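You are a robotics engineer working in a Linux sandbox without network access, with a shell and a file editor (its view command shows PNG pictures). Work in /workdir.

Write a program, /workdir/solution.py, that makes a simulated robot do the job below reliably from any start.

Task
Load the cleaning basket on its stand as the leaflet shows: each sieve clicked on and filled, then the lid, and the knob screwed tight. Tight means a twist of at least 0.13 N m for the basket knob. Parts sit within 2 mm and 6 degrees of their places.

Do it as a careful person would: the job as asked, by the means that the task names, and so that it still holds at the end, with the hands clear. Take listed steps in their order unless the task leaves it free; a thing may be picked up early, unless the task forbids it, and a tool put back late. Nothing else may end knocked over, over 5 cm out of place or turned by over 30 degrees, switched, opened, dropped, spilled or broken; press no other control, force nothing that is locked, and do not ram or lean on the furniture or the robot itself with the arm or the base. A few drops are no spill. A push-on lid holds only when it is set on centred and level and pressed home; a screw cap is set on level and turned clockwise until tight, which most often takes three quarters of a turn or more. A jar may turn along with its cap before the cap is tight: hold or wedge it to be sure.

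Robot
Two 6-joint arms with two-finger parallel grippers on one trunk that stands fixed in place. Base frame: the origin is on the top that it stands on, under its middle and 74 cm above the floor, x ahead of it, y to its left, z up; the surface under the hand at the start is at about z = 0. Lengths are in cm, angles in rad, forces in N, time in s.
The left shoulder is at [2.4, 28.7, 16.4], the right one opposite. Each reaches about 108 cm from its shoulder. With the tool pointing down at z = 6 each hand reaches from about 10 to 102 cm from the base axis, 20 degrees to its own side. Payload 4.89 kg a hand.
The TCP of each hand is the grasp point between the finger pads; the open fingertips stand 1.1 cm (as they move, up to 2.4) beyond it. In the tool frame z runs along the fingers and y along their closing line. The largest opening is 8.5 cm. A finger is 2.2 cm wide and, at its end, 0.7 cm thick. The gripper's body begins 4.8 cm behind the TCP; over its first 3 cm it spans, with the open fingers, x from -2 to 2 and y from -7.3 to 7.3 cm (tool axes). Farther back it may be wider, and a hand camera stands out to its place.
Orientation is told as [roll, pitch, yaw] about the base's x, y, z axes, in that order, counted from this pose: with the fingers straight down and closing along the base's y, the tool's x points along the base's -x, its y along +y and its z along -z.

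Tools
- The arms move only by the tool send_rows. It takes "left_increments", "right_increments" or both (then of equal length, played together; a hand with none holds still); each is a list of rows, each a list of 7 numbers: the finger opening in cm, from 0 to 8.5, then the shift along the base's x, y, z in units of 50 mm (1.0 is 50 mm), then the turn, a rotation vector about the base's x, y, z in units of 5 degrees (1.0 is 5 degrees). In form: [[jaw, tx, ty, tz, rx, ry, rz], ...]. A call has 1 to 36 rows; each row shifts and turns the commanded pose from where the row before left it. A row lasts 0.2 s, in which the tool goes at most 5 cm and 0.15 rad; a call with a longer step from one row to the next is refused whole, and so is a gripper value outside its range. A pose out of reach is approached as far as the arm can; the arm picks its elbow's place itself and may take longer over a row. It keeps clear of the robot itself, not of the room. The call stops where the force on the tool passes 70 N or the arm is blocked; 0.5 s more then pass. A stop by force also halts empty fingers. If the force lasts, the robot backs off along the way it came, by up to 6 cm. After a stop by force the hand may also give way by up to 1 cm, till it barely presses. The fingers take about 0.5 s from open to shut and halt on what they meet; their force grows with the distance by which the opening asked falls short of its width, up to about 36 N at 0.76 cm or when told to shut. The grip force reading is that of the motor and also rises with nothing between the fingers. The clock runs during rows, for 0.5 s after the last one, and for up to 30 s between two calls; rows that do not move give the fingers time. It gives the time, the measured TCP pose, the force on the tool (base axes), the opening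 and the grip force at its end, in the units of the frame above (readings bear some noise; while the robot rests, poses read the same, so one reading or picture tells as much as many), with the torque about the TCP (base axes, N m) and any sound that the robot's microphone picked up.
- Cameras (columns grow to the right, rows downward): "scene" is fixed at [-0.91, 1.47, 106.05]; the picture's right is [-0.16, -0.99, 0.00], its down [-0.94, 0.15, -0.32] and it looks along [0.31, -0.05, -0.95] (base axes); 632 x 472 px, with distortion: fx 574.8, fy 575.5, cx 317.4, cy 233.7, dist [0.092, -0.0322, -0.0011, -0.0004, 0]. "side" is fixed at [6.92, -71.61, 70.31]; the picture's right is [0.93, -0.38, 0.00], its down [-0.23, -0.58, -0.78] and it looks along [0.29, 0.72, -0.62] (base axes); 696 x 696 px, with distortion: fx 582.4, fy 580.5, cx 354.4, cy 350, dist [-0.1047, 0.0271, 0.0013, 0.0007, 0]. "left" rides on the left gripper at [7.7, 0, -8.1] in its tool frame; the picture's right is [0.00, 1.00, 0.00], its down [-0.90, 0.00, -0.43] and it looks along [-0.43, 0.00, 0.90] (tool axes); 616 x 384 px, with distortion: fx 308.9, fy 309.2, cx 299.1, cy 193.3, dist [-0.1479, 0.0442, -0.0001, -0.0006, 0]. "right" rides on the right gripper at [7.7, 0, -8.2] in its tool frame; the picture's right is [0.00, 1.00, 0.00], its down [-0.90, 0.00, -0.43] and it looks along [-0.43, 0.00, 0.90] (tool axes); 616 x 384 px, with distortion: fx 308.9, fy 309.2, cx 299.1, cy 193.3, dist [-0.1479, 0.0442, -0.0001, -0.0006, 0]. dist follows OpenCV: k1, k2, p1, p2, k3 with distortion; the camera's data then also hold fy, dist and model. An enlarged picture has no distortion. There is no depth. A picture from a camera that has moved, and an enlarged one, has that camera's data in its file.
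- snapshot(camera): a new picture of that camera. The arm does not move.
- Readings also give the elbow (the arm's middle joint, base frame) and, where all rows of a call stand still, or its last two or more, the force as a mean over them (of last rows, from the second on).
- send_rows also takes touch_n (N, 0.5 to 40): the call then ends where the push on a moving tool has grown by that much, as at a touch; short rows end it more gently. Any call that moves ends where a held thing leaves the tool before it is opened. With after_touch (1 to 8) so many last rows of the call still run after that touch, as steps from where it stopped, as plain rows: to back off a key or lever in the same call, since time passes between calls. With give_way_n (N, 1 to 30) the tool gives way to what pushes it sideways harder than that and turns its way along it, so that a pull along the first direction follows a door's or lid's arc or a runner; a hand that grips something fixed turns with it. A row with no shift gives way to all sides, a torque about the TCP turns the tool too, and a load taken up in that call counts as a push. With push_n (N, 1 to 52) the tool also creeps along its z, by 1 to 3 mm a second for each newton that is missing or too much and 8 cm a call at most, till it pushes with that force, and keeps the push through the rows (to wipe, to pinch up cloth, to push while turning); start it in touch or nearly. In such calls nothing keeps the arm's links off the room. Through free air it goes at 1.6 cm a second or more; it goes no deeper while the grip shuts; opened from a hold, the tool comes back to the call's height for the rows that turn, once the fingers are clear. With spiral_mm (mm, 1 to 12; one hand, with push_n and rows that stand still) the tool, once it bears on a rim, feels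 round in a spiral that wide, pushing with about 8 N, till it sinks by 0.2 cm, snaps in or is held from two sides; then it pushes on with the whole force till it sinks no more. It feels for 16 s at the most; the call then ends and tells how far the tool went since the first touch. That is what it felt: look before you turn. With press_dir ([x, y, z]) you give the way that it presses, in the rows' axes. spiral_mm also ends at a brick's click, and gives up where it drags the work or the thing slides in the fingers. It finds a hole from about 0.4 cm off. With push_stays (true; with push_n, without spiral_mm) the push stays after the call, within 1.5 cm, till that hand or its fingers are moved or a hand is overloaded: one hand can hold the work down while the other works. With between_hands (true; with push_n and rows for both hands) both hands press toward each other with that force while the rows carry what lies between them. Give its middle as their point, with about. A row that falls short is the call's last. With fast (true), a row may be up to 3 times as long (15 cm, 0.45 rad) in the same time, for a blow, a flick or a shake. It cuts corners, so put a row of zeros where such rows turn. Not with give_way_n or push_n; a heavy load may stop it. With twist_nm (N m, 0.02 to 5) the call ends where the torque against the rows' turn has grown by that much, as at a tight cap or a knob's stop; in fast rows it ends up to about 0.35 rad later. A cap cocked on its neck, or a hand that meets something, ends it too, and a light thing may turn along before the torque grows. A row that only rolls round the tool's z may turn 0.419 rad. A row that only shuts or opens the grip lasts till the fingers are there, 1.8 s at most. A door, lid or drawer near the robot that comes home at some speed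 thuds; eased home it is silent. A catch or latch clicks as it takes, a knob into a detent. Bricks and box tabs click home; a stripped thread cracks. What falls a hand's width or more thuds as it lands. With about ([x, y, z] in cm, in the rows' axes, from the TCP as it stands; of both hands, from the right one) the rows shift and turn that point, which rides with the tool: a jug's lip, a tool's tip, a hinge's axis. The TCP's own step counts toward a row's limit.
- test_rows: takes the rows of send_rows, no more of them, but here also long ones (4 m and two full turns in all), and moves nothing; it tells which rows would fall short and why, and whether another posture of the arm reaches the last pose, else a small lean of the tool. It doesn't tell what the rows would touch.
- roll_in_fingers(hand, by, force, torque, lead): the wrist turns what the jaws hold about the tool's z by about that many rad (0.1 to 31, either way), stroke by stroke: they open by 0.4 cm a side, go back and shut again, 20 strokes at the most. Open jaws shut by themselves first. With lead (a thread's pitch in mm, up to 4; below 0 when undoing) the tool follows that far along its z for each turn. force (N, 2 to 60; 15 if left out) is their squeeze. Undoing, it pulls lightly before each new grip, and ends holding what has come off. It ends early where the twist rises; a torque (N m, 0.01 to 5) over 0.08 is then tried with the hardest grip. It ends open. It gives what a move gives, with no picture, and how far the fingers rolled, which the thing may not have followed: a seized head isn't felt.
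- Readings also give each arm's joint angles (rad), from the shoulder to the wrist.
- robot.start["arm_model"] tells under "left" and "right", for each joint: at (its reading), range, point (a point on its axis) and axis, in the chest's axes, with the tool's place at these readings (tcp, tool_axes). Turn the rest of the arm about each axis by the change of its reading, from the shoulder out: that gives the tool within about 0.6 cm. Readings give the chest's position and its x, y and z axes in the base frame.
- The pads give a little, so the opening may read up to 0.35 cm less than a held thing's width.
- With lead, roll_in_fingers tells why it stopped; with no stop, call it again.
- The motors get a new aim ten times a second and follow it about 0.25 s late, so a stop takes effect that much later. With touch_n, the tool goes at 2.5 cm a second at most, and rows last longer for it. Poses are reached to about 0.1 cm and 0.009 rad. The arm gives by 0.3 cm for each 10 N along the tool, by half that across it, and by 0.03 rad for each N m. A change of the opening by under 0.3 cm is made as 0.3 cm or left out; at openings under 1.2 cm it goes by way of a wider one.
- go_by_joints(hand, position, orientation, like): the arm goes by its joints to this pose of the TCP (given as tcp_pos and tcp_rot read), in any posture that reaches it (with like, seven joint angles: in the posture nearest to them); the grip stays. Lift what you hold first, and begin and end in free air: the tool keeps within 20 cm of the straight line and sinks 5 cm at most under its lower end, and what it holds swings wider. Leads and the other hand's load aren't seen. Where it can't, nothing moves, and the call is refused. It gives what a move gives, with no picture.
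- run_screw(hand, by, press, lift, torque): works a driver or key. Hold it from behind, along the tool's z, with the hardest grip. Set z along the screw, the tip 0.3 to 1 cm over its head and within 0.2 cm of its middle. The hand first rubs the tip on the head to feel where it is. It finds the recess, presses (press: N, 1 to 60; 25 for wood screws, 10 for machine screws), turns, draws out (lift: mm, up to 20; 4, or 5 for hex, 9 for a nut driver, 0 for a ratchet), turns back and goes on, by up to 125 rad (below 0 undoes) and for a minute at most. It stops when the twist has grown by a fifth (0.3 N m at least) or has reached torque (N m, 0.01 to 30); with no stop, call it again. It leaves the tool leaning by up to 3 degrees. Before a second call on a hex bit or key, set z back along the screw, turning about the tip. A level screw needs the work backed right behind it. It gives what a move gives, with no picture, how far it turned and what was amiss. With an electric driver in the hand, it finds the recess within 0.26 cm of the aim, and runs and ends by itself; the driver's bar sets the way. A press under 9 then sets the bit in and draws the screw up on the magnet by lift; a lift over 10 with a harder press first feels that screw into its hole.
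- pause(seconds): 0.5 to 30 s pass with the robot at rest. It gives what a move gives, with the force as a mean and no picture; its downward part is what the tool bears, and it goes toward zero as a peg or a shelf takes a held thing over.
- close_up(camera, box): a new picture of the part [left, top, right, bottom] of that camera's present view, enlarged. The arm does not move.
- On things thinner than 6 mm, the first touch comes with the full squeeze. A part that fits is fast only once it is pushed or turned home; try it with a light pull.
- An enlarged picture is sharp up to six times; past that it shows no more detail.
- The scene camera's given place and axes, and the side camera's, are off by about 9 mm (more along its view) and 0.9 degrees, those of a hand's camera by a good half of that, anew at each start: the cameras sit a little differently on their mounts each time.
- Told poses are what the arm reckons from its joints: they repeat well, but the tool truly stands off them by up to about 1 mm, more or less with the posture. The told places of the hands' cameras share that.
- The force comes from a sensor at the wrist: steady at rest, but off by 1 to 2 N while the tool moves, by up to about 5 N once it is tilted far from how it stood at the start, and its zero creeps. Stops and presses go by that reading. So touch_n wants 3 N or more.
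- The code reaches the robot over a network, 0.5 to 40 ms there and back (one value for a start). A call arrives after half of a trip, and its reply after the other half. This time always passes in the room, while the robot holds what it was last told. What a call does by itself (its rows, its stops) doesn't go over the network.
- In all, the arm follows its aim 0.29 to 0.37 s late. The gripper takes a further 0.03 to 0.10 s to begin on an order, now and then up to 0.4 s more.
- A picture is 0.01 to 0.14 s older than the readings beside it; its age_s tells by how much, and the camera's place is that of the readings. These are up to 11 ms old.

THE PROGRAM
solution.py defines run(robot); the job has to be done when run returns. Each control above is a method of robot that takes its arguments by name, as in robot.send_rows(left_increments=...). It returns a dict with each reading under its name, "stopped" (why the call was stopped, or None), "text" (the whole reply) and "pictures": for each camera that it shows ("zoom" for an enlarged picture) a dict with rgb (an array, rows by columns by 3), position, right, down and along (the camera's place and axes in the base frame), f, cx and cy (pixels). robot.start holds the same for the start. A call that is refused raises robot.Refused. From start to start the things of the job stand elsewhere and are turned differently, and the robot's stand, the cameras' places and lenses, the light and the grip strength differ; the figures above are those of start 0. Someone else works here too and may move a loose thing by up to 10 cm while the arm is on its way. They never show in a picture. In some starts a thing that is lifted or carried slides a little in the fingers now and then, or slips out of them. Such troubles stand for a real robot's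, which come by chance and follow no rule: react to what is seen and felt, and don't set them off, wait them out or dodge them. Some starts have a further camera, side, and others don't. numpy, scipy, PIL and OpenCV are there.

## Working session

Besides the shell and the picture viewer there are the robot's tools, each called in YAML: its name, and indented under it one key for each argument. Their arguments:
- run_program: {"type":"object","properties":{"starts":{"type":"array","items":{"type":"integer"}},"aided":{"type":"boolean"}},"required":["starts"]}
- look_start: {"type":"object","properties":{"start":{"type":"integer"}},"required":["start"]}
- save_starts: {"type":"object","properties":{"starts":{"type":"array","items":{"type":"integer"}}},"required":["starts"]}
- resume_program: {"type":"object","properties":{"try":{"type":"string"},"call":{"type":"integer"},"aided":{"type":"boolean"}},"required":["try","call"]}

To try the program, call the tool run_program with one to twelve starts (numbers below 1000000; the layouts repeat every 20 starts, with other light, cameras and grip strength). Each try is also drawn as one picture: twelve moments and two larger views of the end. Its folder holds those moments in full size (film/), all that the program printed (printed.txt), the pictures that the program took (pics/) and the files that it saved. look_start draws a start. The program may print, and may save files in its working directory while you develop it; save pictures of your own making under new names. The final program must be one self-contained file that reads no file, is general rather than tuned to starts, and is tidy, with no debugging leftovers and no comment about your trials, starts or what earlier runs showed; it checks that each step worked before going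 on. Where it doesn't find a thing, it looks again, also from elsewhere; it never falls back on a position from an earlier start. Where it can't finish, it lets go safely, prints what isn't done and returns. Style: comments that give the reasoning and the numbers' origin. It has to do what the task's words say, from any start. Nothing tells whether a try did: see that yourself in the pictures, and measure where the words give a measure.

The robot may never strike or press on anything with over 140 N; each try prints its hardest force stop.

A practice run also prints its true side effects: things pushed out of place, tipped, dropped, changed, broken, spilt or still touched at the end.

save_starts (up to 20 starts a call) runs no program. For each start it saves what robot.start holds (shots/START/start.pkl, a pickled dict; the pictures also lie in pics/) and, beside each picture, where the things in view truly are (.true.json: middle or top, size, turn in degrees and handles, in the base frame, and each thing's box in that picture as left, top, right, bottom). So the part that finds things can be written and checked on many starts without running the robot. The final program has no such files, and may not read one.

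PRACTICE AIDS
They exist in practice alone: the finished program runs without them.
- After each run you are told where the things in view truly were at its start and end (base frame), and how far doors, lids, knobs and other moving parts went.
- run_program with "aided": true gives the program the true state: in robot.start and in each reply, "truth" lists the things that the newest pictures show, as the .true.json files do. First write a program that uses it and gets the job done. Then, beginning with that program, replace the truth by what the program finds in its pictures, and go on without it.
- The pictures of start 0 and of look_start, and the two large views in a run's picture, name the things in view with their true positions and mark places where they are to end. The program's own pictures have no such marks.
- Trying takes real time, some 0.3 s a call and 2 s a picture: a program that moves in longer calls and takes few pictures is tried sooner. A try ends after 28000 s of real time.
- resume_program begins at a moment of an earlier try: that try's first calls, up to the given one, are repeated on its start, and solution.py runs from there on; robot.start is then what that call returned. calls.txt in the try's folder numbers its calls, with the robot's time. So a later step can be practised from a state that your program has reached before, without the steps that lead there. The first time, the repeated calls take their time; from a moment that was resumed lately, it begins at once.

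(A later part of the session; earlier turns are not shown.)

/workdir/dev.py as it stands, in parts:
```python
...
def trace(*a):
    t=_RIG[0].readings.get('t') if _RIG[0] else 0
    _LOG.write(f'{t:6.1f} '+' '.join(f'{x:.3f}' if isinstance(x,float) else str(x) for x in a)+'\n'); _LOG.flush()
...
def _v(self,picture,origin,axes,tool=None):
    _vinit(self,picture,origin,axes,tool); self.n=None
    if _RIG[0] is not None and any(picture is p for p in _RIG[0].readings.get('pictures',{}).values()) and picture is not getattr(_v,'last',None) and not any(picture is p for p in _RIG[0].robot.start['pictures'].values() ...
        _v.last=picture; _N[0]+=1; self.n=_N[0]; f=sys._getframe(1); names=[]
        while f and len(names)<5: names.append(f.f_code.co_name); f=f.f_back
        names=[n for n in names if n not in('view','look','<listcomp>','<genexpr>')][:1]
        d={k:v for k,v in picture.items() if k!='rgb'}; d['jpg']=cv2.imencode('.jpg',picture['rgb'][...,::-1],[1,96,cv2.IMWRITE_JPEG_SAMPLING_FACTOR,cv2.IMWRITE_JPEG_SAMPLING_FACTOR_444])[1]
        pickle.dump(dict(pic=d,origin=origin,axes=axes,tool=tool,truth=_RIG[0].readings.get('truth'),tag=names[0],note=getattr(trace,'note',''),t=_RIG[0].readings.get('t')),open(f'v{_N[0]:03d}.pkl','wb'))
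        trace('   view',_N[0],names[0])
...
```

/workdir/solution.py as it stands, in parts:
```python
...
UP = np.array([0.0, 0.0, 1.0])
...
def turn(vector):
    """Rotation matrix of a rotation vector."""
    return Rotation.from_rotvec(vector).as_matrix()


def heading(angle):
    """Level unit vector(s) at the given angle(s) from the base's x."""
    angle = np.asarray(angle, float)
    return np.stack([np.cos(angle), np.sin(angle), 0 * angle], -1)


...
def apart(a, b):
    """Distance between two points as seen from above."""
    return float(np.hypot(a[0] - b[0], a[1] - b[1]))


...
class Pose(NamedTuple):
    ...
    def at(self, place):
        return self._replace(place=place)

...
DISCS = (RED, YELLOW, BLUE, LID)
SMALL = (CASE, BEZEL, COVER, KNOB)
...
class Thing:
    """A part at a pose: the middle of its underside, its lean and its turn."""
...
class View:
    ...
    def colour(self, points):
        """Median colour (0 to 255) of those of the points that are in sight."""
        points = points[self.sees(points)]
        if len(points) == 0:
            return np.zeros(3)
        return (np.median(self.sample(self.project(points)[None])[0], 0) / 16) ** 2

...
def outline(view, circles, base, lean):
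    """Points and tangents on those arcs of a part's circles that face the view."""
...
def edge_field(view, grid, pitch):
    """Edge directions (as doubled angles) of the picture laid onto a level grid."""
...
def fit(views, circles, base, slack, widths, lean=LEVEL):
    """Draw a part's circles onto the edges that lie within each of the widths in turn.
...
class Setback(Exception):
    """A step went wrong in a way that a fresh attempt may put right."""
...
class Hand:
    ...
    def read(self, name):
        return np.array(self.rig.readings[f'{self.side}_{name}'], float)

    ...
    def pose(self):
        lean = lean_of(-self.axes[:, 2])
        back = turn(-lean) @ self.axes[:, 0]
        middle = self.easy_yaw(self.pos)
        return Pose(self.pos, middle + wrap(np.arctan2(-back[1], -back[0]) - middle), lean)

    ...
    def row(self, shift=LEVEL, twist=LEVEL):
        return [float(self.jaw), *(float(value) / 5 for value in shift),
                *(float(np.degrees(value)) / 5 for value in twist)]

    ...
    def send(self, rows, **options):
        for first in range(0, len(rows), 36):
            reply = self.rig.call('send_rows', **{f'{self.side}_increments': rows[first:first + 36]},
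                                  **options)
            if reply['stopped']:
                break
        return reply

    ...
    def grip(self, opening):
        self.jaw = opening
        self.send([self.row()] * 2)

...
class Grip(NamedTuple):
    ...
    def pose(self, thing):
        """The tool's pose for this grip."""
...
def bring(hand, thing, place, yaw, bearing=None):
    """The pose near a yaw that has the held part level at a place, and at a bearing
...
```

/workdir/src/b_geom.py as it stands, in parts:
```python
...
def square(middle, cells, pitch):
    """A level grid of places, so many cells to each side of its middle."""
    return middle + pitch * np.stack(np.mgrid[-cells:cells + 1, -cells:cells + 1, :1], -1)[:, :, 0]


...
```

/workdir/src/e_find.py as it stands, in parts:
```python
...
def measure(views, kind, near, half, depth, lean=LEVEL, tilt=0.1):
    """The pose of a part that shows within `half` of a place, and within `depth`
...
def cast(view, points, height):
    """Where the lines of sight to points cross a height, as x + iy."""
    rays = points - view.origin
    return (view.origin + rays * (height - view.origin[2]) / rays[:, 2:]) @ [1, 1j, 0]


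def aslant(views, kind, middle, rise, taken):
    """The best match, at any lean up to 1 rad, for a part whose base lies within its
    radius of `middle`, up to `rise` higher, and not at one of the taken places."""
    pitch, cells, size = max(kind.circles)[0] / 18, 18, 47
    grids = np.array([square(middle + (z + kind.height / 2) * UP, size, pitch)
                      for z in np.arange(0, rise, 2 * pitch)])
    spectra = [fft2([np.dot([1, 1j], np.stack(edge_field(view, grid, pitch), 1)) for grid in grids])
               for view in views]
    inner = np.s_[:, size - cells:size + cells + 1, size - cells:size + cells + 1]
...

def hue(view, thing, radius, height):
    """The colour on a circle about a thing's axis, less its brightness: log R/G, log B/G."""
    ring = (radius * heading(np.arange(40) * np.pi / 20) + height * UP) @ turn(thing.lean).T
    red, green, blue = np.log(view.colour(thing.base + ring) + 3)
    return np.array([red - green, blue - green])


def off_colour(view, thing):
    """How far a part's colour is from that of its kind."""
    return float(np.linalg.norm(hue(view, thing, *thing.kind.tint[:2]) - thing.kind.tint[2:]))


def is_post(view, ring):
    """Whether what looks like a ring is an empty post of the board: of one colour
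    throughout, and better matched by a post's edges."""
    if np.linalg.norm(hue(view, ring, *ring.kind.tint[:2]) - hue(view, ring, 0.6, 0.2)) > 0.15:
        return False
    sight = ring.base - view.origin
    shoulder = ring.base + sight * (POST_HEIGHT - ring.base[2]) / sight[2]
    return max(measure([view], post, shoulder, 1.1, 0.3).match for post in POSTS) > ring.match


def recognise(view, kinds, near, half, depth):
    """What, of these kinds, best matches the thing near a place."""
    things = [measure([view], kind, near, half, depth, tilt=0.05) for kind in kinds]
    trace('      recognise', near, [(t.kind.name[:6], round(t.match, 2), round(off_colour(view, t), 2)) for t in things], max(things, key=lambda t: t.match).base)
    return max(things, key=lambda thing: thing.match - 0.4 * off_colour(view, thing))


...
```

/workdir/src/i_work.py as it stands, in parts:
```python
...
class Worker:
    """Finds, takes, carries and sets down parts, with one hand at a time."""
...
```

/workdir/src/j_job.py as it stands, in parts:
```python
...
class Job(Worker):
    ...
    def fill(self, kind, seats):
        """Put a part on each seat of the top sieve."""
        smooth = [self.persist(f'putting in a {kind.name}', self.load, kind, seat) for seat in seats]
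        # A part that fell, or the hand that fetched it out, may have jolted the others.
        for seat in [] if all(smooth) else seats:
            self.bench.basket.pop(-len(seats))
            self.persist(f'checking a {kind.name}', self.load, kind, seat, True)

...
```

```bash
cd /workdir && python - <<'E'
s=open('src/e_find.py').read()
a,b=s.index('def aslant('),s.index('def hue(')
s=s[:a]+'''def aslant(views, kind, middle, taken):
    """For each lean up to 1 rad, the best place for a part whose base lies within its
    radius of `middle`, on or over it, and not at one of the taken places."""
    pitch, cells, size = max(kind.circles)[0] / 18, 18, 47
    grids = np.array([square(middle + (z + kind.height / 2) * UP, size, pitch)
                      for z in np.arange(0, 1.6 + 0.6 * kind.radius, 2 * pitch)])
    spectra = [fft2([np.dot([1, 1j], np.stack(edge_field(view, grid, pitch), 1)) for grid in grids]).astype(np.complex64)
               for view in views]
    inner = np.s_[:, size - cells:size + cells + 1, size - cells:size + cells + 1]
    bases = grids[inner] - kind.height / 2 * UP
    free = np.all([np.linalg.norm(bases - place, axis=-1) > 0.7 for place in [100 * UP, *taken]], 0)
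    centre = grids[len(grids) // 2, size, size]
    for ring in range(6):
        for angle in np.linspace(0, 2 * np.pi, max(6 * ring, 1), endpoint=False):
            lean, total = 0.2 * ring * heading(angle), 0
            for view, spectrum in zip(views, spectra):
                # The part's outline as this view casts it onto a level grid.
                points, tangents = outline(view, kind.circles, centre, lean)
                points, ahead = (cast(view, centre + (part - kind.height / 2 * UP) @ turn(lean).T, centre[2])
                                 for part in (points, points + 0.01 * tangents))
                cell = np.round((points - centre @ [1, 1j, 0]) / pitch)
                kernel = np.zeros(spectrum.shape[1:], np.complex64)
                np.add.at(kernel, (cell.real.astype(int), cell.imag.astype(int)),
                          -np.exp(2j * np.angle(ahead - points)) / len(points))
                total = total + spectrum * fft2(kernel).conj()
            score = ifft2(total).real[inner] * free
            base = bases.reshape(-1, 3)[score.argmax()] + kind.height / 2 * (UP - turn(lean) @ UP)
            # Seen steeply a circle is nearly two lines, which any long edge half matches.
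            yield score.max() / len(views) * (1 - 0.06 * ring), base, lean


def strays(views, kind, middle, taken):
    """Parts of a kind that lie anyhow within about 5 cm of a place, best match first."""
    tiles = square(middle, int(3.5 / kind.radius + 0.4), 2 * max(kind.circles)[0]).reshape(-1, 3)
    guesses, things = [], []
    for _, base, lean in sorted((found for tile in tiles for found in aslant(views, kind, tile, taken)),
                                key=lambda found: -found[0]):
        if len(guesses) < 16 and all(np.linalg.norm(base - other.base) / kind.radius
                                     + np.linalg.norm(lean - other.lean) > 0.5 for other in guesses):
            guesses.append(Thing(kind, base, lean))
    widths = kind.radius * np.array([0.06, 0.05, 0.04, 0.02])
    for guess in guesses:
        base, lean, match = fit(views, kind.circles, guess.base, (1, 1, 1, 0.3, 0.3), widths, guess.lean)
        if all(np.linalg.norm(base - place) > 0.4 for place in taken):
            things.append(Thing(kind, base, lean, 0.0, match))
    things.sort(key=lambda thing: -merit(views, thing))
    things = [measure(views, kind, thing.base, 0.3, 0.2, thing.lean) for thing in things[:4]]
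    for thing in things: trace('      stray', kind.name, thing.base, thing.lean, thing.tilt, thing.match, [round(off_colour(view, thing), 2) for view in views])
    return sorted(things, key=lambda thing: -merit(views, thing))


'''+s[b:]
s=s.replace('''def is_post(view, ring):''','''def merit(views, thing):
    """How well a measured part agrees with its kind in outline and colour."""
    return thing.match - 0.4 * min(off_colour(view, thing) for view in views)


def is_post(view, ring):''')
s=s.replace("return max(things, key=lambda thing: thing.match - 0.4 * off_colour(view, thing))","return max(things, key=lambda thing: merit([view], thing))")
open('src/e_find.py','w').write(s)
E
cat > dev_drop.py <<'E'

# ---- development only: drop a part on purpose, once a step
_rng=[None]; _dropped=set()
_shift=Worker.shift
def _s(self,hand,places,yaw=None,bearing=None):
    if _rng[0] is None: _rng[0]=np.random.default_rng(int(self.rig.robot.start['pictures']['scene']['rgb'].sum())%100000)
    key=(len(self.bench.basket),self.held.kind.name)
    if yaw is None or apart(places[-1],self.bench.stand)>5 or key in _dropped or self.held.kind.name not in DROP: return _shift(self,hand,places,yaw,bearing)
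    _dropped.add(key)
    if _rng[0].random()>DROP[self.held.kind.name]: return _shift(self,hand,places,yaw,bearing)
    poses=[hand.pose.at(hand.pos+place-self.held.base) for place in places]
    poses[-1],moved=bring(hand,self.held,places[-1],yaw,bearing)
    rows=hand.rows(poses,3.0)+[hand.row()]*2; i=int(_rng[0].integers(2,len(rows)-2))
    for r in rows[i:]: r[0]=min(hand.width+2.0,8.5)
    before=hand.pos; hand.send(rows[:i+2]); hand.grip(0)
    self.held=replace(self.held,base=self.held.base+hand.pos-before)
    trace('DROPPED',self.held.kind.name,i,len(rows),self.held.base)
    raise Setback('dropped on purpose')
Worker.shift=_s
_rum=Worker.rummage
def _r(self,kind,place):
    trace.note=(kind.name,place.tolist(),[t.base.tolist() for t in self.bench.loose+self.bench.basket if t.kind in (DISCS if kind in DISCS else SMALL)],[(d.kind.name,d.base.tolist()) for d in self.bench.discs])
    trace('RUMMAGE',kind.name,place)
    try: _rum(self,kind,place)
    finally: trace.note=''
    trace('   truth',[(t['centre'],t.get('tilt',0)) for t in self.rig.readings.get('truth') or [] if 'centre' in t and kind.name.split()[-1] in t['name'].split()[-1]])
Worker.rummage=_r
_pers=Worker.persist
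def _p(self,what,step,*a):
    "a step that can't be finished is skipped, to gather more cases"
    try: return _pers(self,what,step,*a)
    except Unfinished:
        if not what.startswith(('putting','checking')): raise
        trace('GAVE UP',what); self.bench.basket.append(Thing(a[0],self.bench.stand+a[1].offset)); return True
Worker.persist=_p
Worker.ATTEMPTS=5
E
cat > build.sh <<'E'
#!/bin/bash
# dev build: sources + logging hooks (+ further files)
cd /workdir; cat src/[a-y]_*.py dev.py "$@" > solution.py; python -m pyflakes solution.py 2>/dev/null | head; python -c "import ast;ast.parse(open('solution.py').read())"; wc -l solution.py
E
./build.sh; python -c "import pyflakes" ; python -c "
import importlib.util as u
s=u.spec_from_file_location('s','solution.py'); m=u.module_from_spec(s); s.loader.exec_module(m)"; rm -f log.txt
```

```text
1470 solution.pyTraceback (most recent call last):
  File "<string>", line 1, in <module>
    import pyflakes
ModuleNotFoundError: No module named 'pyflakes'
```

run_program:
  starts: [6,9,11,14,17,0]
  aided: true

```text
start 6: the program ran to its end; ended at 1359 s after 930 calls; force stops 0; side effects: none; picture: runs/021_start6/film.png
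truly, at the start (base frame, cm): empty steel case middle [18.7, -12.1, 2.0], turned -149.0 degrees; empty steel case middle [14.8, -17.0, 2.0], turned -124.0 degrees; empty steel case middle [11.0, -21.8, 2.0], turned -99.0 degrees; gold bezel middle [23.1, -15.6, 1.8], turned -149.0 degrees; gold bezel middle [19.2, -20.4, 1.8], turned -124.0 degrees; gold bezel middle [15.4, -25.3, 1.8], turned -99.0 degrees; copper case cover middle [27.5, -19.1, 1.8], turned -149.0 degrees; copper case cover middle [23.6, -23.9, 1.8], turned -124.0 degrees; copper case cover middle [19.7, -28.8, 1.8], turned -99.0 degrees; gauze lid middle [44.7, 1.4, 0.6], turned -95.0 degrees; red rimmed sieve middle [19.6, 14.4, 1.6], turned -56.0 degrees; yellow rimmed sieve middle [36.8, 31.0, 1.6], turned 53.0 degrees; blue rimmed sieve middle [42.6, 14.9, 2.2], turned -92.0 degrees; basket knob middle [35.9, -8.7, 0.9], turned 171.0 degrees; basket leaflet middle [63.3, -4.7, 13.3], turned -89.0 degrees; winding key middle [38.9, -41.2, 2.3], turned -90.0 degrees
truly, at the end (base frame, cm): empty steel case middle [33.6, 0.0, 2.9], turned -90.0 degrees; empty steel case middle [28.9, 2.7, 2.9], turned -150.0 degrees; empty steel case middle [28.9, -2.8, 2.9], turned -30.0 degrees; gold bezel middle [33.5, 0.0, 5.0], turned -149.0 degrees; gold bezel middle [28.9, 2.6, 5.0], turned 175.0 degrees; gold bezel middle [28.9, -2.7, 5.0], turned -39.0 degrees; copper case cover middle [28.9, 2.6, 7.4], turned 152.0 degrees; copper case cover middle [33.6, 0.0, 7.4], turned -124.0 degrees; copper case cover middle [29.0, -2.8, 7.4], turned -39.0 degrees; gauze lid middle [30.5, 0.0, 9.7], turned -75.0 degrees; red rimmed sieve middle [30.5, 0.0, 3.8], turned -90.0 degrees; yellow rimmed sieve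 middle [30.5, 0.0, 6.1], turned 30.0 degrees; blue rimmed sieve middle [30.5, 0.0, 9.0], turned -90.0 degrees; basket knob middle [30.5, 0.0, 11.0], turned 150.0 degrees; pallet anchor middle [32.5, -40.8, 2.7], turned -90.0 degrees; winding key middle [38.9, -41.2, 2.3], turned -90.0 degrees
putting in a steel case: it is not on its seat
putting in a steel case: it is not on its seat
The basket is loaded and its knob is tight.

start 9: the program ran to its end; ended at 1498 s after 952 calls; force stops 0; side effects: none; picture: runs/021_start9/film.png
truly, at the start (base frame, cm): empty steel case middle [25.6, -30.0, 2.0], turned -79.0 degrees; empty steel case middle [28.9, -35.3, 2.0], turned -54.0 degrees; empty steel case middle [32.1, -40.6, 2.0], turned -29.0 degrees; gold bezel middle [30.4, -27.1, 1.8], turned -79.0 degrees; gold bezel middle [33.6, -32.4, 1.8], turned -54.0 degrees; gold bezel middle [36.9, -37.7, 1.8], turned -29.0 degrees; copper case cover middle [35.2, -24.2, 1.8], turned -79.0 degrees; copper case cover middle [38.4, -29.5, 1.8], turned -54.0 degrees; copper case cover middle [41.7, -34.7, 1.8], turned -29.0 degrees; gauze lid middle [37.7, -9.4, 0.6], turned -133.0 degrees; red rimmed sieve middle [18.9, 7.8, 1.6], turned -115.0 degrees; yellow rimmed sieve middle [17.7, 26.4, 1.6], turned 159.0 degrees; blue rimmed sieve middle [39.0, 9.7, 2.2], turned -88.0 degrees; basket knob middle [20.6, -5.3, 0.9], turned 12.0 degrees; basket leaflet middle [57.0, -13.2, 13.3], turned -90.0 degrees; winding key middle [33.9, -51.2, 2.3], turned -90.0 degrees
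truly, at the end (base frame, cm): empty steel case middle [28.6, -9.9, 2.9], turned -89.0 degrees; empty steel case middle [23.9, -7.3, 2.9], turned -149.0 degrees; empty steel case middle [24.0, -12.8, 2.9], turned -29.0 degrees; gold bezel middle [28.6, -9.9, 5.0], turned -79.0 degrees; gold bezel middle [23.9, -7.3, 5.0], turned -112.0 degrees; gold bezel middle [24.0, -12.8, 5.0], turned 32.0 degrees; copper case cover middle [28.6, -10.0, 7.4], turned -80.0 degrees; copper case cover middle [23.9, -7.3, 7.4], turned -114.0 degrees; copper case cover middle [23.9, -12.8, 7.4], turned 29.0 degrees; gauze lid middle [25.5, -10.0, 9.7], turned -100.0 degrees; red rimmed sieve middle [25.5, -10.0, 3.8], turned -89.0 degrees; yellow rimmed sieve middle [25.5, -10.0, 6.1], turned 151.0 degrees; blue rimmed sieve middle [25.5, -10.0, 9.0], turned -89.0 degrees; basket knob middle [25.5, -10.0, 11.0], turned -8.0 degrees; case parts board middle [33.6, -32.4, 0.9], turned -59.0 degrees; winding key middle [33.9, -51.2, 2.3], turned -90.0 degrees
putting in a steel case: it is not on its seat
putting in a steel case: no grip reaches the steel case
putting in a steel case: it is not on its seat
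checking a steel case: the steel case is not where it was
screwing on the knob: the left hand did not arrive (stopped in row 5 (left hand): the held thing left the tool; the commanded pose is now the measured one)
The basket is loaded and its knob is tight.

start 11: the program ran to its end; ended at 1282 s after 682 calls; force stops 0; side effects: none; picture: runs/021_start11/film.png
truly, at the start (base frame, cm): empty steel case middle [19.4, -9.5, 2.0], turned -149.0 degrees; empty steel case middle [15.5, -14.3, 2.0], turned -124.0 degrees; empty steel case middle [11.5, -19.1, 2.0], turned -99.0 degrees; gold bezel middle [23.7, -13.0, 1.8], turned -149.0 degrees; gold bezel middle [19.8, -17.8, 1.8], turned -124.0 degrees; gold bezel middle [15.9, -22.6, 1.8], turned -99.0 degrees; copper case cover middle [28.1, -16.6, 1.8], turned -149.0 degrees; copper case cover middle [24.1, -21.4, 1.8], turned -124.0 degrees; copper case cover middle [20.2, -26.2, 1.8], turned -99.0 degrees; gauze lid middle [42.8, -8.1, 0.6], turned -119.0 degrees; red rimmed sieve middle [17.0, 13.6, 1.6], turned -71.0 degrees; yellow rimmed sieve middle [43.0, 29.4, 1.6], turned 0.0 degrees; blue rimmed sieve middle [42.5, 14.7, 2.2], turned -99.0 degrees; basket knob middle [20.4, 2.9, 0.9], turned 147.0 degrees; basket leaflet middle [63.1, -5.7, 13.3], turned -89.0 degrees; winding key middle [38.9, -41.2, 2.3], turned -90.0 degrees
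truly, at the end (base frame, cm): empty steel case middle [33.5, 0.1, 2.9], turned -89.0 degrees; empty steel case middle [28.9, 2.6, 2.9], turned -149.0 degrees; empty steel case middle [29.1, -2.8, 2.9], turned -29.0 degrees; gold bezel middle [23.7, -13.0, 1.8], turned -149.0 degrees; gold bezel middle [20.6, -16.9, 1.7], turned -111.0 degrees; gold bezel middle [15.9, -22.6, 1.8], turned -99.0 degrees; copper case cover middle [28.1, -16.6, 1.8], turned -149.0 degrees; copper case cover middle [24.1, -21.4, 1.8], turned -124.0 degrees; copper case cover middle [20.2, -26.2, 1.8], turned -99.0 degrees; gauze lid middle [42.8, -8.1, 0.6], turned -119.0 degrees; red rimmed sieve middle [30.5, 0.0, 3.8], turned -89.0 degrees; yellow rimmed sieve middle [43.0, 29.4, 1.6], turned 0.0 degrees; blue rimmed sieve middle [42.5, 14.7, 2.2], turned -99.0 degrees; basket knob middle [15.8, 2.8, 0.9], turned 146.0 degrees; pallet anchor middle [32.5, -40.8, 2.7], turned -90.0 degrees; winding key middle [38.9, -41.2, 2.3], turned -90.0 degrees
putting in a steel case: it is not on its seat
putting in a steel case: the steel case is not where it was
putting in a steel case: the steel case needs another grip
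putting in a steel case: the steel case needs another grip
putting in a steel case: the steel case is not where it was
putting in a steel case: the steel case needs another grip
putting in a steel case: the steel case needs another grip
putting in a steel case: the fingers closed to 0.8 cm on the steel case
putting in a steel case: the steel case needs another grip
putting in a steel case: the steel case needs another grip
Not done: putting in a steel case, and the steps after it.

start 14: the program ran to its end; ended at 2032 s after 1235 calls; force stops 1, the hardest at 70 N; side effects: none; picture: runs/021_start14/film.png
truly, at the start (base frame, cm): empty steel case middle [21.8, -15.0, 2.0], turned -130.0 degrees; empty steel case middle [19.7, -20.8, 2.0], turned -105.0 degrees; empty steel case middle [17.5, -26.7, 2.0], turned -80.0 degrees; gold bezel middle [27.1, -17.0, 1.8], turned -130.0 degrees; gold bezel middle [24.9, -22.8, 1.8], turned -105.0 degrees; gold bezel middle [22.7, -28.6, 1.8], turned -80.0 degrees; copper case cover middle [32.3, -18.9, 1.8], turned -130.0 degrees; copper case cover middle [30.1, -24.8, 1.8], turned -105.0 degrees; copper case cover middle [28.0, -30.6, 1.8], turned -80.0 degrees; gauze lid middle [42.2, 4.5, 0.6], turned 165.0 degrees; red rimmed sieve middle [18.8, 9.8, 1.6], turned 173.0 degrees; yellow rimmed sieve middle [23.0, 24.0, 1.6], turned -177.0 degrees; blue rimmed sieve middle [40.2, 20.8, 2.2], turned -86.0 degrees; basket knob middle [39.4, -22.1, 0.9], turned 99.0 degrees; basket leaflet middle [63.2, -2.5, 13.3], turned -91.0 degrees; winding key middle [38.9, -41.2, 2.3], turned -90.0 degrees
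truly, at the end (base frame, cm): empty steel case middle [33.5, 0.0, 2.9], turned -89.0 degrees; empty steel case middle [29.0, -2.7, 2.9], turned -30.0 degrees; empty steel case middle [28.9, 2.7, 2.9], turned -148.0 degrees; gold bezel middle [33.5, 0.0, 5.0], turned -130.0 degrees; gold bezel middle [28.9, 2.8, 5.0], turned -164.0 degrees; gold bezel middle [28.9, -2.8, 5.0], turned -20.0 degrees; copper case cover middle [33.5, -0.1, 7.4], turned -130.0 degrees; copper case cover middle [29.0, 2.7, 7.4], turned -162.0 degrees; copper case cover middle [28.9, -2.7, 7.4], turned -21.0 degrees; gauze lid middle [30.5, 0.0, 9.6], turned 174.0 degrees; red rimmed sieve middle [30.5, 0.0, 3.8], turned 151.0 degrees; yellow rimmed sieve middle [30.5, 0.0, 6.1], turned 150.0 degrees; blue rimmed sieve middle [30.5, 0.0, 9.0], turned -91.0 degrees; basket knob middle [30.5, 0.0, 11.0], turned 69.0 degrees; pallet anchor middle [32.5, -40.8, 2.7], turned -90.0 degrees; winding key middle [38.9, -41.2, 2.3], turned -90.0 degrees
putting in a steel case: it is not on its seat
looking for a steel case: the left hand did not arrive (out of reach)
looking for a steel case: the left hand did not arrive (stopped in row 2 (left hand): the force on the tool passed its limit at 70 N (the readings are from after the stop); the commanded pose is now the measured one)
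putting in a steel case: the steel case is not where it was
putting in a steel case: the steel case does not sit as it should in the fingers
putting in a steel case: the steel case is not where it was
checking a steel case: the steel case needs another grip
checking a steel case: the steel case is not where it was
checking a steel case: the fingers closed to 3.5 cm on the steel case
checking a steel case: the steel case needs another grip
checking a steel case: the steel case is not where it was
The basket is loaded and its knob is tight.

start 17: the program ran to its end; ended at 4143 s after 2386 calls; force stops 0; side effects: none; picture: runs/021_start17/film.png
truly, at the start (base frame, cm): empty steel case middle [22.0, -16.3, 2.0], turned -104.0 degrees; empty steel case middle [22.7, -22.4, 2.0], turned -79.0 degrees; empty steel case middle [23.4, -28.6, 2.0], turned -54.0 degrees; gold bezel middle [27.6, -15.6, 1.8], turned -104.0 degrees; gold bezel middle [28.3, -21.8, 1.8], turned -79.0 degrees; gold bezel middle [29.0, -28.0, 1.8], turned -54.0 degrees; copper case cover middle [33.1, -15.0, 1.8], turned -104.0 degrees; copper case cover middle [33.8, -21.2, 1.8], turned -79.0 degrees; copper case cover middle [34.5, -27.3, 1.8], turned -54.0 degrees; gauze lid middle [40.2, -0.7, 0.6], turned -62.0 degrees; red rimmed sieve middle [17.8, 10.2, 1.6], turned -116.0 degrees; yellow rimmed sieve middle [22.1, 27.3, 1.6], turned 75.0 degrees; blue rimmed sieve middle [42.0, 16.0, 2.2], turned -90.0 degrees; basket knob middle [49.0, -28.2, 0.9], turned 144.0 degrees; basket leaflet middle [61.4, 0.9, 13.3], turned -96.0 degrees; winding key middle [38.9, -41.2, 2.3], turned -90.0 degrees
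truly, at the end (base frame, cm): empty steel case middle [33.6, 0.1, 2.9], turned -90.0 degrees; empty steel case middle [28.9, 2.7, 2.9], turned -150.0 degrees; empty steel case middle [28.9, -2.7, 2.9], turned -29.0 degrees; gold bezel middle [33.6, 0.1, 5.0], turned -103.0 degrees; gold bezel middle [28.9, 2.7, 5.0], turned -138.0 degrees; gold bezel middle [29.0, -2.8, 5.0], turned -14.0 degrees; copper case cover middle [33.6, 0.1, 7.4], turned -100.0 degrees; copper case cover middle [28.9, 2.6, 7.4], turned -137.0 degrees; copper case cover middle [29.1, -2.8, 7.4], turned 8.0 degrees; gauze lid middle [30.6, 0.0, 9.7], turned -63.0 degrees; red rimmed sieve middle [30.5, 0.0, 3.8], turned -90.0 degrees; yellow rimmed sieve middle [30.5, 0.0, 6.1], turned 151.0 degrees; blue rimmed sieve middle [30.5, 0.0, 9.0], turned -88.0 degrees; basket knob middle [30.5, 0.0, 11.0], turned 127.0 degrees; pallet anchor middle [32.5, -40.8, 2.7], turned -90.0 degrees; winding key middle [38.9, -41.2, 2.3], turned -90.0 degrees
putting in a steel case: it is not on its seat
putting in a steel case: the steel case is not where it was
putting in a steel case: the steel case would not go onto its seat
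putting in a steel case: the steel case is not where it was
checking a steel case: the steel case is not where it was
checking a steel case: the steel case is not where it was
checking a steel case: the steel case is not where it was
checking a steel case: the steel case is not where it was
checking a steel case: the fingers closed to 0.8 cm on the steel case
checking a steel case: the steel case is not where it was
clicking on the yellow sieve: the left hand did not arrive (stopped in row 4 (left hand): the held thing left the tool; the commanded pose is now the measured one)
clicking on the yellow sieve: the left hand did not arrive (stopped in row 3 (left hand): the held thing left the tool; the commanded pose is now the measured one)
clicking on the yellow sieve: the left hand did not arrive (stopped in row 8 (left hand): the held thing left the tool; the commanded pose is now the measured one)
putting in a gold bezel: the gold bezel is not where it was
putting in a gold bezel: the fingers met something above the gold bezel
The basket is loaded and its knob is tight.

start 0: the program ran to its end; ended at 1310 s after 849 calls; force stops 0; side effects: none; picture: runs/021_start0/film.png
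truly, at the start (base frame, cm): empty steel case middle [22.8, -15.6, 2.0], turned -130.0 degrees; empty steel case middle [20.7, -21.5, 2.0], turned -105.0 degrees; empty steel case middle [18.6, -27.3, 2.0], turned -80.0 degrees; gold bezel middle [28.1, -17.5, 1.8], turned -130.0 degrees; gold bezel middle [26.0, -23.4, 1.8], turned -105.0 degrees; gold bezel middle [23.9, -29.2, 1.8], turned -80.0 degrees; copper case cover middle [33.3, -19.4, 1.8], turned -130.0 degrees; copper case cover middle [31.3, -25.2, 1.8], turned -105.0 degrees; copper case cover middle [29.2, -31.1, 1.8], turned -80.0 degrees; gauze lid middle [43.0, -1.5, 0.6], turned -111.0 degrees; red rimmed sieve middle [25.9, 15.9, 1.6], turned 77.0 degrees; yellow rimmed sieve middle [32.9, 33.2, 1.6], turned 126.0 degrees; blue rimmed sieve middle [41.7, 15.3, 2.2], turned -97.0 degrees; basket knob middle [49.4, -22.4, 0.9], turned 55.0 degrees; winding key middle [38.9, -41.2, 2.3], turned -90.0 degrees; ratchet wheel middle [38.9, -47.8, 1.2], turned -90.0 degrees
truly, at the end (base frame, cm): empty steel case middle [33.6, 0.1, 2.9], turned -90.0 degrees; empty steel case middle [28.9, 2.7, 2.9], turned -149.0 degrees; empty steel case middle [29.0, -2.7, 2.9], turned -29.0 degrees; gold bezel middle [33.6, 0.0, 5.0], turned -127.0 degrees; gold bezel middle [28.9, 2.7, 5.0], turned -163.0 degrees; gold bezel middle [29.0, -2.7, 5.0], turned -17.0 degrees; copper case cover middle [33.6, 0.0, 7.4], turned -124.0 degrees; copper case cover middle [28.9, 2.6, 7.4], turned -158.0 degrees; copper case cover middle [29.0, -2.7, 7.4], turned -18.0 degrees; gauze lid middle [30.6, 0.0, 9.7], turned -135.0 degrees; red rimmed sieve middle [30.5, 0.0, 3.8], turned 31.0 degrees; yellow rimmed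 sieve middle [30.5, 0.0, 6.1], turned 31.0 degrees; blue rimmed sieve middle [30.5, 0.0, 9.0], turned -89.0 degrees; basket knob middle [30.5, 0.0, 11.0], turned 38.0 degrees; pallet anchor middle [32.5, -40.8, 2.7], turned -90.0 degrees; winding key middle [38.9, -41.2, 2.3], turned -90.0 degrees
clicking on the yellow sieve: the fingers met something above the yellow sieve
clicking on the yellow sieve: the left hand did not arrive (stopped in row 15 (left hand): the held thing left the tool; the commanded pose is now the measured one)
putting in a gold bezel: the gold bezel would not go onto its seat
clicking on the blue sieve: the blue sieve is not where it was
The basket is loaded and its knob is tight.
```

```bash
cd /workdir; grep -hE "inspect steel" runs/021_start*/log.txt | cut -c1-150 | awk '{print}' | head -30; grep -E "SETBACK|plan|seen|stray|inspect|in_fing|lowered|last " runs/021_start11/log.txt | sed -n '14,75p' | cut -c1-170
```

```text
 328.6 inspect steel case [0.042 0.022 0.067] [-0.005  0.006  0.   ] 0.661 0.046 -0.500
 367.7 inspect steel case [0.005 0.079 0.064] [0.007 0.007 0.   ] 0.689 0.092 0.000
 437.6 inspect steel case [-0.005 -0.004  0.084] [-0.014  0.004  0.   ] 0.719 0.082 3.000
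 322.3 inspect steel case [-0.091  0.035  0.089] [-0.011  0.003  0.   ] 0.584 0.037 -0.500
 361.4 inspect steel case [-0.014  0.014  0.064] [0.004 0.003 0.   ] 0.695 0.028 -2.500
 430.1 inspect steel case [ 0.017 -0.055  0.073] [-0.025  0.004  0.   ] 0.583 0.019 -1.500
 438.3 inspect steel case [ 0.026 -0.032  0.068] [-0.011  0.008  0.   ] 0.655 0.019 2.000
 890.0 inspect steel case [ 0.015 -0.045  0.101] [-0.011  0.009  0.   ] 0.629 0.024 2.000
 983.1 inspect steel case [ 0.029 -0.016  0.082] [-0.009  0.005  0.   ] 0.641 0.019 1.500
1004.2 inspect steel case [ 0.031 -0.014  0.01 ] [ 0.001 -0.001  0.   ] 0.671 0.015 -1.500
1024.3 inspect steel case [ 0.03  -0.026  0.06 ] [-0.004  0.002  0.   ] 0.666 0.022 0.500
1119.8 inspect steel case [ 0.009 -0.055  0.074] [-0.011  0.003  0.   ] 0.663 0.018 -1.500
1134.0 inspect steel case [ 0.029 -0.041  0.059] [-0.01   0.001  0.   ] 0.659 0.017 -1.500
1162.9 inspect steel case [ 0.019 -0.02   0.053] [-0.008  0.003  0.   ] 0.664 0.022 1.500
1266.1 inspect steel case [ 0.108 -0.027 -0.073] [ 0.    -0.018  0.   ] 0.518 0.017 0.000
 214.4 inspect steel case [-0.025  0.004  0.098] [0.001 0.003 0.   ] 0.559 0.072 1.000
 221.6 inspect steel case [-0.021 -0.019  0.078] [-0.002 -0.002  0.   ] 0.579 0.072 1.000
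 681.5 inspect steel case [-0.046 -0.007  0.082] [-0.01   0.016  0.   ] 0.585 0.067 1.000
 771.1 inspect steel case [ 0.431 -0.115 -0.015] [ 0.002 -0.     0.   ] 0.234 0.146 -45.000
 812.0 inspect steel case [-0.014  0.069  0.048] [ 0.007 -0.     0.   ] 0.702 0.100 1.000
 833.7 inspect steel case [ 0.2    0.36  -0.081] [ 0.011 -0.008  0.   ] 0.162 0.149 89.500
 901.5 inspect steel case [-0.029 -0.017  0.142] [-0.021  0.005  0.   ] 0.664 0.047 1.000
 907.9 inspect steel case [-0.044  0.018  0.076] [-0.001 -0.001  0.   ] 0.602 0.069 1.000
 915.5 inspect steel case [0.006 0.107 0.125] [0.004 0.016 0.   ] 0.583 0.042 3.000
1254.3 inspect steel case [0.01  0.103 0.131] [0.01  0.012 0.   ] 0.580 0.041 3.000
1269.6 inspect steel case [0.003 0.09  0.098] [0.001 0.01  0.   ] 0.604 0.041 2.500
1360.1 inspect steel case [0.036 0.067 0.021] [0.004 0.001 0.   ] 0.542 0.038 1.500
1428.8 inspect steel case [ 0.124  0.07  -0.082] [ 0.002 -0.015  0.   ] 0.509 0.119 3.500
1447.5 inspect steel case [0.036 0.089 0.119] [0.005 0.008 0.   ] 0.610 0.041 3.000
1455.8 inspect steel case [-0.001  0.009  0.042] [-0.012 -0.002  0.   ] 0.747 0.046 -1.500
 222.8 inspect red sieve [-0.005 -0.014 -0.017] [0.002 0.002 0.   ] 0.800 0.087 0.812
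 238.3 plan right [-1.021  0.     3.92   0.25 ] [19.481 -9.77   1.159] [-0.011 -0.001  0.   ] gap 0.370 2.566
 292.0 seen steel case [19.41  -9.504  1.535] [-0.012 -0.003  0.   ] 0.497 0.870
 301.9 last [0.031 0.01  0.024] [-0.009 -0.     0.   ] 0.833 short 0.000
 308.4    view 116 in_fingers
 308.4 in_fingers steel case [ 0.112  0.008 -0.032] [-0.015 -0.009  0.   ] 0.026 0.746 3.900
 317.3 lowered steel case [-0.038  0.039  0.068] [-0.7 -0.7  3.1]
 322.3 inspect steel case [-0.091  0.035  0.089] [-0.011  0.003  0.   ] 0.584 0.037 -0.500
 322.3 plan right [-0.62  0.    3.92  0.25] [ 15.519 -14.215   1.466] [ 0.006 -0.003  0.   ] gap 0.728 1.731
 328.7 seen steel case [ 15.509 -14.285   1.522] [-0.006 -0.01   0.   ] 0.986 0.816
 337.3 last [0.007 0.017 0.073] [-0.003 -0.     0.   ] 0.782 short 0.000
 344.1    view 121 in_fingers
 344.1 in_fingers steel case [-0.039  0.028  0.026] [-0.005 -0.005  0.   ] 0.035 0.696 3.900
 356.2 lowered steel case [ 0.041 -0.012  0.154] [-0.3 -0.1  0.5]
 361.4 inspect steel case [-0.014  0.014  0.064] [0.004 0.003 0.   ] 0.695 0.028 -2.500
 361.4 plan right [-0.192  0.25   3.92   0.25 ] [ 11.536 -19.126   1.406] [0.003 0.003 0.   ] gap 2.031 4.308
 368.2 seen steel case [ 11.543 -19.058   1.617] [-0.    -0.002  0.   ] 1.414 0.736
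 375.7 last [ 0.013  0.008 -0.024] [-0.002 -0.008  0.   ] 0.761 short 0.000
 380.1    view 126 in_fingers
 380.1 in_fingers steel case [ 0.075  0.028 -0.033] [-0.005 -0.019  0.   ] 0.009 0.809 3.900
 391.4 lowered steel case [0.01  0.03  0.091] [-0.4 -0.4  0.5]
 393.9 plan right [-0.153  0.     3.92   0.25 ] [11.  -8.4  0. ] [0. 0. 0.] gap 2.954 1.046
 397.6 seen steel case [10.928 -8.401 -0.05 ] [-0.004 -0.007  0.   ] 1.361 0.880
 405.0 last [0.018 0.009 0.015] [-0.002 -0.006  0.   ] 0.838 short 0.000
 412.8    view 129 in_fingers
 412.8 in_fingers steel case [ 0.009  0.048 -0.102] [ 0.012 -0.003  0.   ] 0.017 0.693 3.900
 425.1 lowered steel case [0.069 0.038 0.009] [-0.7 -0.6  2.8]
 430.1 inspect steel case [ 0.017 -0.055  0.073] [-0.025  0.004  0.   ] 0.583 0.019 -1.500
 430.1 SETBACK putting in a steel case it is not on its seat
 438.3 inspect steel case [ 0.026 -0.032  0.068] [-0.011  0.008  0.   ] 0.655 0.019 2.000
 449.8       stray steel case [29.009 -2.75   2.564] [-0.02   0.005  0.   ] 0.021 0.660 [0.06, 0.05]
 449.8       stray steel case [29.114 -2.45   2.427] [ 0.397 -0.156  0.   ] 0.427 0.519 [0.07, 0.05]
 449.8       stray steel case [29.015 -2.429  2.808] [0.543 0.021 0.   ] 0.544 0.503 [0.15, 0.05]
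 449.8       stray steel case [29.047 -2.828  2.626] [-0.299 -0.195  0.   ] 0.357 0.494 [0.07, 0.06]
 541.6       stray steel case [36.696 -4.537  1.148] [0.483 0.861 0.   ] 0.988 0.277 [0.1, 0.27]
 541.6       stray steel case [36.518 -8.499 -0.022] [-0.104  1.014  0.   ] 1.020 0.000 [0.11, 0.26]
 541.6       stray steel case [37.016 -1.903  1.042] [0.347 0.92  0.   ] 0.983 0.378 [0.27, 0.26]
 541.6       stray steel case [35.759 -2.528  2.328] [0.479 0.856 0.   ] 0.981 0.367 [0.24, 0.23]
 832.2       stray steel case [28.995 -2.716  2.544] [-0.001  0.016  0.   ] 0.016 0.669 [0.07, 0.04]
 832.2       stray steel case [29.121 -2.769  2.538] [-0.166 -0.328  0.   ] 0.368 0.584 [0.07, 0.06]
 832.2       stray steel case [29.101 -2.459  2.449] [ 0.382 -0.153  0.   ] 0.411 0.524 [0.09, 0.06]
 832.2       stray steel case [28.981 -2.377  2.625] [0.542 0.027 0.   ] 0.542 0.498 [0.13, 0.04]
 857.0       stray steel case [25.618 -4.26   0.1  ] [-0.672  0.794  0.   ] 1.040 0.000 [0.25, 0.26]
 857.0       stray steel case [ 23.845 -12.935   1.158] [0.072 0.014 0.   ] 0.073 0.602 [0.49, 0.35]
 857.0       stray steel case [24.964 -4.012  0.406] [-0.485  0.901  0.   ] 1.024 0.000 [0.24, 0.25]
 857.0       stray steel case [ 24.061 -12.871   0.807] [ 0.16  -0.241  0.   ] 0.289 0.519 [0.5, 0.38]
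 857.0 plan right [-0.986  0.     3.92   0.25 ] [ 24.061 -12.871   0.807] [ 0.16  -0.241  0.   ] gap 0.100 5.410
 878.2 seen steel case [ 24.268 -13.255   0.631] [ 0.151 -0.241  0.   ] 1.213 0.395
 878.2 SETBACK putting in a steel case the steel case is not where it was
 890.0 inspect steel case [ 0.015 -0.045  0.101] [-0.011  0.009  0.   ] 0.629 0.024 2.000
 948.3       stray steel case [ 29.143 -19.093  -0.089] [0.674 0.823 0.   ] 1.064 0.000 [0.29, 0.24]
 948.3       stray steel case [ 19.865 -17.985   0.991] [ 0.008 -0.051  0.   ] 0.051 0.570 [0.52, 0.35]
 948.3       stray steel case [ 23.874 -13.049   1.045] [ 0.072 -0.065  0.   ] 0.097 0.562 [0.54, 0.38]
 948.3       stray steel case [ 19.878 -18.131   0.971] [-0.213 -0.101  0.   ] 0.235 0.566 [0.48, 0.4]
 948.3 plan right [2.007 0.    3.92  0.25 ] [ 19.865 -17.985   0.991] [ 0.008 -0.051  0.   ] gap 0.598 2.612
 973.5 seen steel case [ 19.886 -18.009   1.285] [-0.016  0.001  0.   ] 2.793 0.457
 973.5 SETBACK putting in a steel case the steel case needs another grip
 983.1 inspect steel case [ 0.029 -0.016  0.082] [-0.009  0.005  0.   ] 0.641 0.019 1.500
 983.1 plan right [-1.92  0.    3.92  0.25] [ 19.886 -18.009   1.285] [-0.016  0.001  0.   ] gap 0.684 2.352
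 992.1 seen steel case [ 19.97  -17.366   1.773] [-0.005  0.004  0.   ] 0.628 0.485
 992.1 SETBACK putting in a steel case the steel case needs another grip
1004.2 inspect steel case [ 0.031 -0.014  0.01 ] [ 0.001 -0.001  0.   ] 0.671 0.015 -1.500
```

```bash
cd /workdir && n=$(grep -n "out of reach" runs/021_start14/log.txt | head -1 | cut -d: -f1); sed -n "$((n-3)),$((n+14))p" runs/021_start14/log.txt | grep -v recognise | cut -c1-330; echo; grep -B9 -A2 "met something above the yellow" runs/021_start0/log.txt | cut -c1-230; echo;  grep -B32 "would not go onto" runs/021_start0/log.txt | grep -E "lowered|in_fing|seen|plan" | cut -c1-200; grep -A22 "would not go onto" runs/021_start0/log.txt | grep -E "lowered|in_fing|seen|plan|inspect" | cut -c1-200
```

```text
 437.6 STEP clicking on the yellow sieve 0
 444.9    . r 18  [35.92, -34.05, 27.99] [0.0, -0.001, 0.004] F [-0.5, -0.1, -0.3] Tz 0.000 w 8.520 0.000 
 444.9 plan left [0.   0.   1.68 0.25] [32.969 33.185  0.138] [ 0.001 -0.002  0.   ] gap 10.428 1.000
 446.7    . l 6  [32.92, 33.21, 10.18] [-0.001, -0.002, -0.004] F [-0.2, -0.4, 0.7] Tz 0.020 w 2.640 0.100 
 446.7    view 133 take
 446.7 seen yellow sieve [32.902 33.183  0.033] [ 0.    -0.003  0.   ] 1.676 0.740
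 448.9    . l 2  [32.94, 33.1, 8.02] [-0.002, -0.002, 0.005] F [-0.7, -0.2, 0.2] Tz 0.040 w 2.640 0.000 
 451.3    . l 9 {'touch_n': 5} [32.98, 33.19, 4.47] [0.0, 0.007, -0.004] F [-0.2, 0.0, 0.6] Tz 0.040 w 2.640 0.000 
 452.8    . l 5 {'touch_n': 5} [32.91, 33.2, 4.44] [-0.004, -0.002, 0.005] F [0.3, 0.1, 1.2] Tz 0.040 w 2.640 0.300 ["stopped in row 5 (left hand): the force on the tool changed by as much as was asked; the commanded pose now lies
 452.8 SETBACK clicking on the yellow sieve the fingers met something above the yellow sieve
 454.0    . l 2  [32.91, 33.2, 4.44] [-0.004, -0.002, 0.005] F [0.1, 0.0, 0.0] Tz 0.030 w 3.240 0.000 
 455.5    . l 4  [32.84, 33.28, 16.97] [-0.004, -0.002, 0.005] F [-0.5, -0.3, -0.2] Tz 0.030 w 3.240 0.000 

 644.4 seen gold bezel [ 28.103 -17.52    1.562] [ 0.002 -0.009  0.   ] 0.000 0.840
 658.3    view 187 in_fingers
 658.3 in_fingers gold bezel [ 0.004 -0.011  0.322] [-0.    -0.014  0.   ] -0.026 0.615 3.410
 669.2 lowered gold bezel [-0.026  0.039  0.606] [-0.1  0.  -0.1]
 670.5    view 188 in_fingers
 670.5 in_fingers gold bezel [-0.05  -0.084  0.014] [-0.006 -0.011  0.   ] 0.000 0.682 3.410
 679.1 lowered gold bezel [0.07  0.066 0.609] [-0.2  0.3  0.1]
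 680.4    view 189 in_fingers
 680.4 in_fingers gold bezel [-0.074 -0.045 -0.024] [ 0.001 -0.01   0.   ] 0.000 0.685 3.410
 688.3 lowered gold bezel [0.076 0.065 0.61 ] [0.4 0.  0.3]
 690.6    view 190 in_fingers
 690.6 in_fingers gold bezel [-0.026 -0.018 -0.035] [-0.    -0.011  0.   ] 0.000 0.687 3.410
 704.3 lowered gold bezel [0.03  0.04  0.588] [-0.1  0.1  0.2]
 713.5 inspect gold bezel [ 0.426 -0.223 -0.001] [ 0.004 -0.     0.   ] 0.165 0.474 False
 713.5 plan right [0.   0.   3.45 0.25] [ 38.2 -11.6   0. ] [0. 0. 0.] gap 2.492 1.000sed: invalid option -- '3'
Usage: sed [OPTION]... {script-only-if-no-other-script} [input-file]...

  -n, --quiet, --silent
                 suppress automatic printing of pattern space
      --debug
                 annotate program execution
  -e script, --expression=script
                 add the script to the commands to be executed
  -f script-file, --file=script-file
                 add the contents of script-file to the commands to be executed
  --follow-symlinks
                 follow symlinks when processing in place
  -i[SUFFIX], --in-place[=SUFFIX]
                 edit files in place (makes backup if SUFFIX supplied)
  -l N, --line-length=N
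                 specify the desired line-wrap length for the 'l' command
  --posix
                 disable all GNU extensions.
  -E, -r, --regexp-extended
                 use extended regular expressions in the script
                 (for portability use POSIX -E).
  -s, --separate
                 consider files as separate rather than as a single,
                 continuous long stream.
      --sandbox
                 operate in sandbox mode (disable e/r/w commands).
  -u, --unbuffered
                 load minimal amounts of data from the input files and flush
                 the output buffers more often
  -z, --null-data
                 separate lines by NUL characters
      --help     display this help and exit
      --version  output version information and exit

If no -e, --expression, -f, or --file option is given, then the first
non-option argument is taken as the sed script to interpret.  All
remaining arguments are names of input files; if no input files are
specified, then the standard input is read.

GNU sed home page: <https://www.gnu.org/software/sed/>.
General help using GNU software: <https://www.gnu.org/gethelp/>.
```

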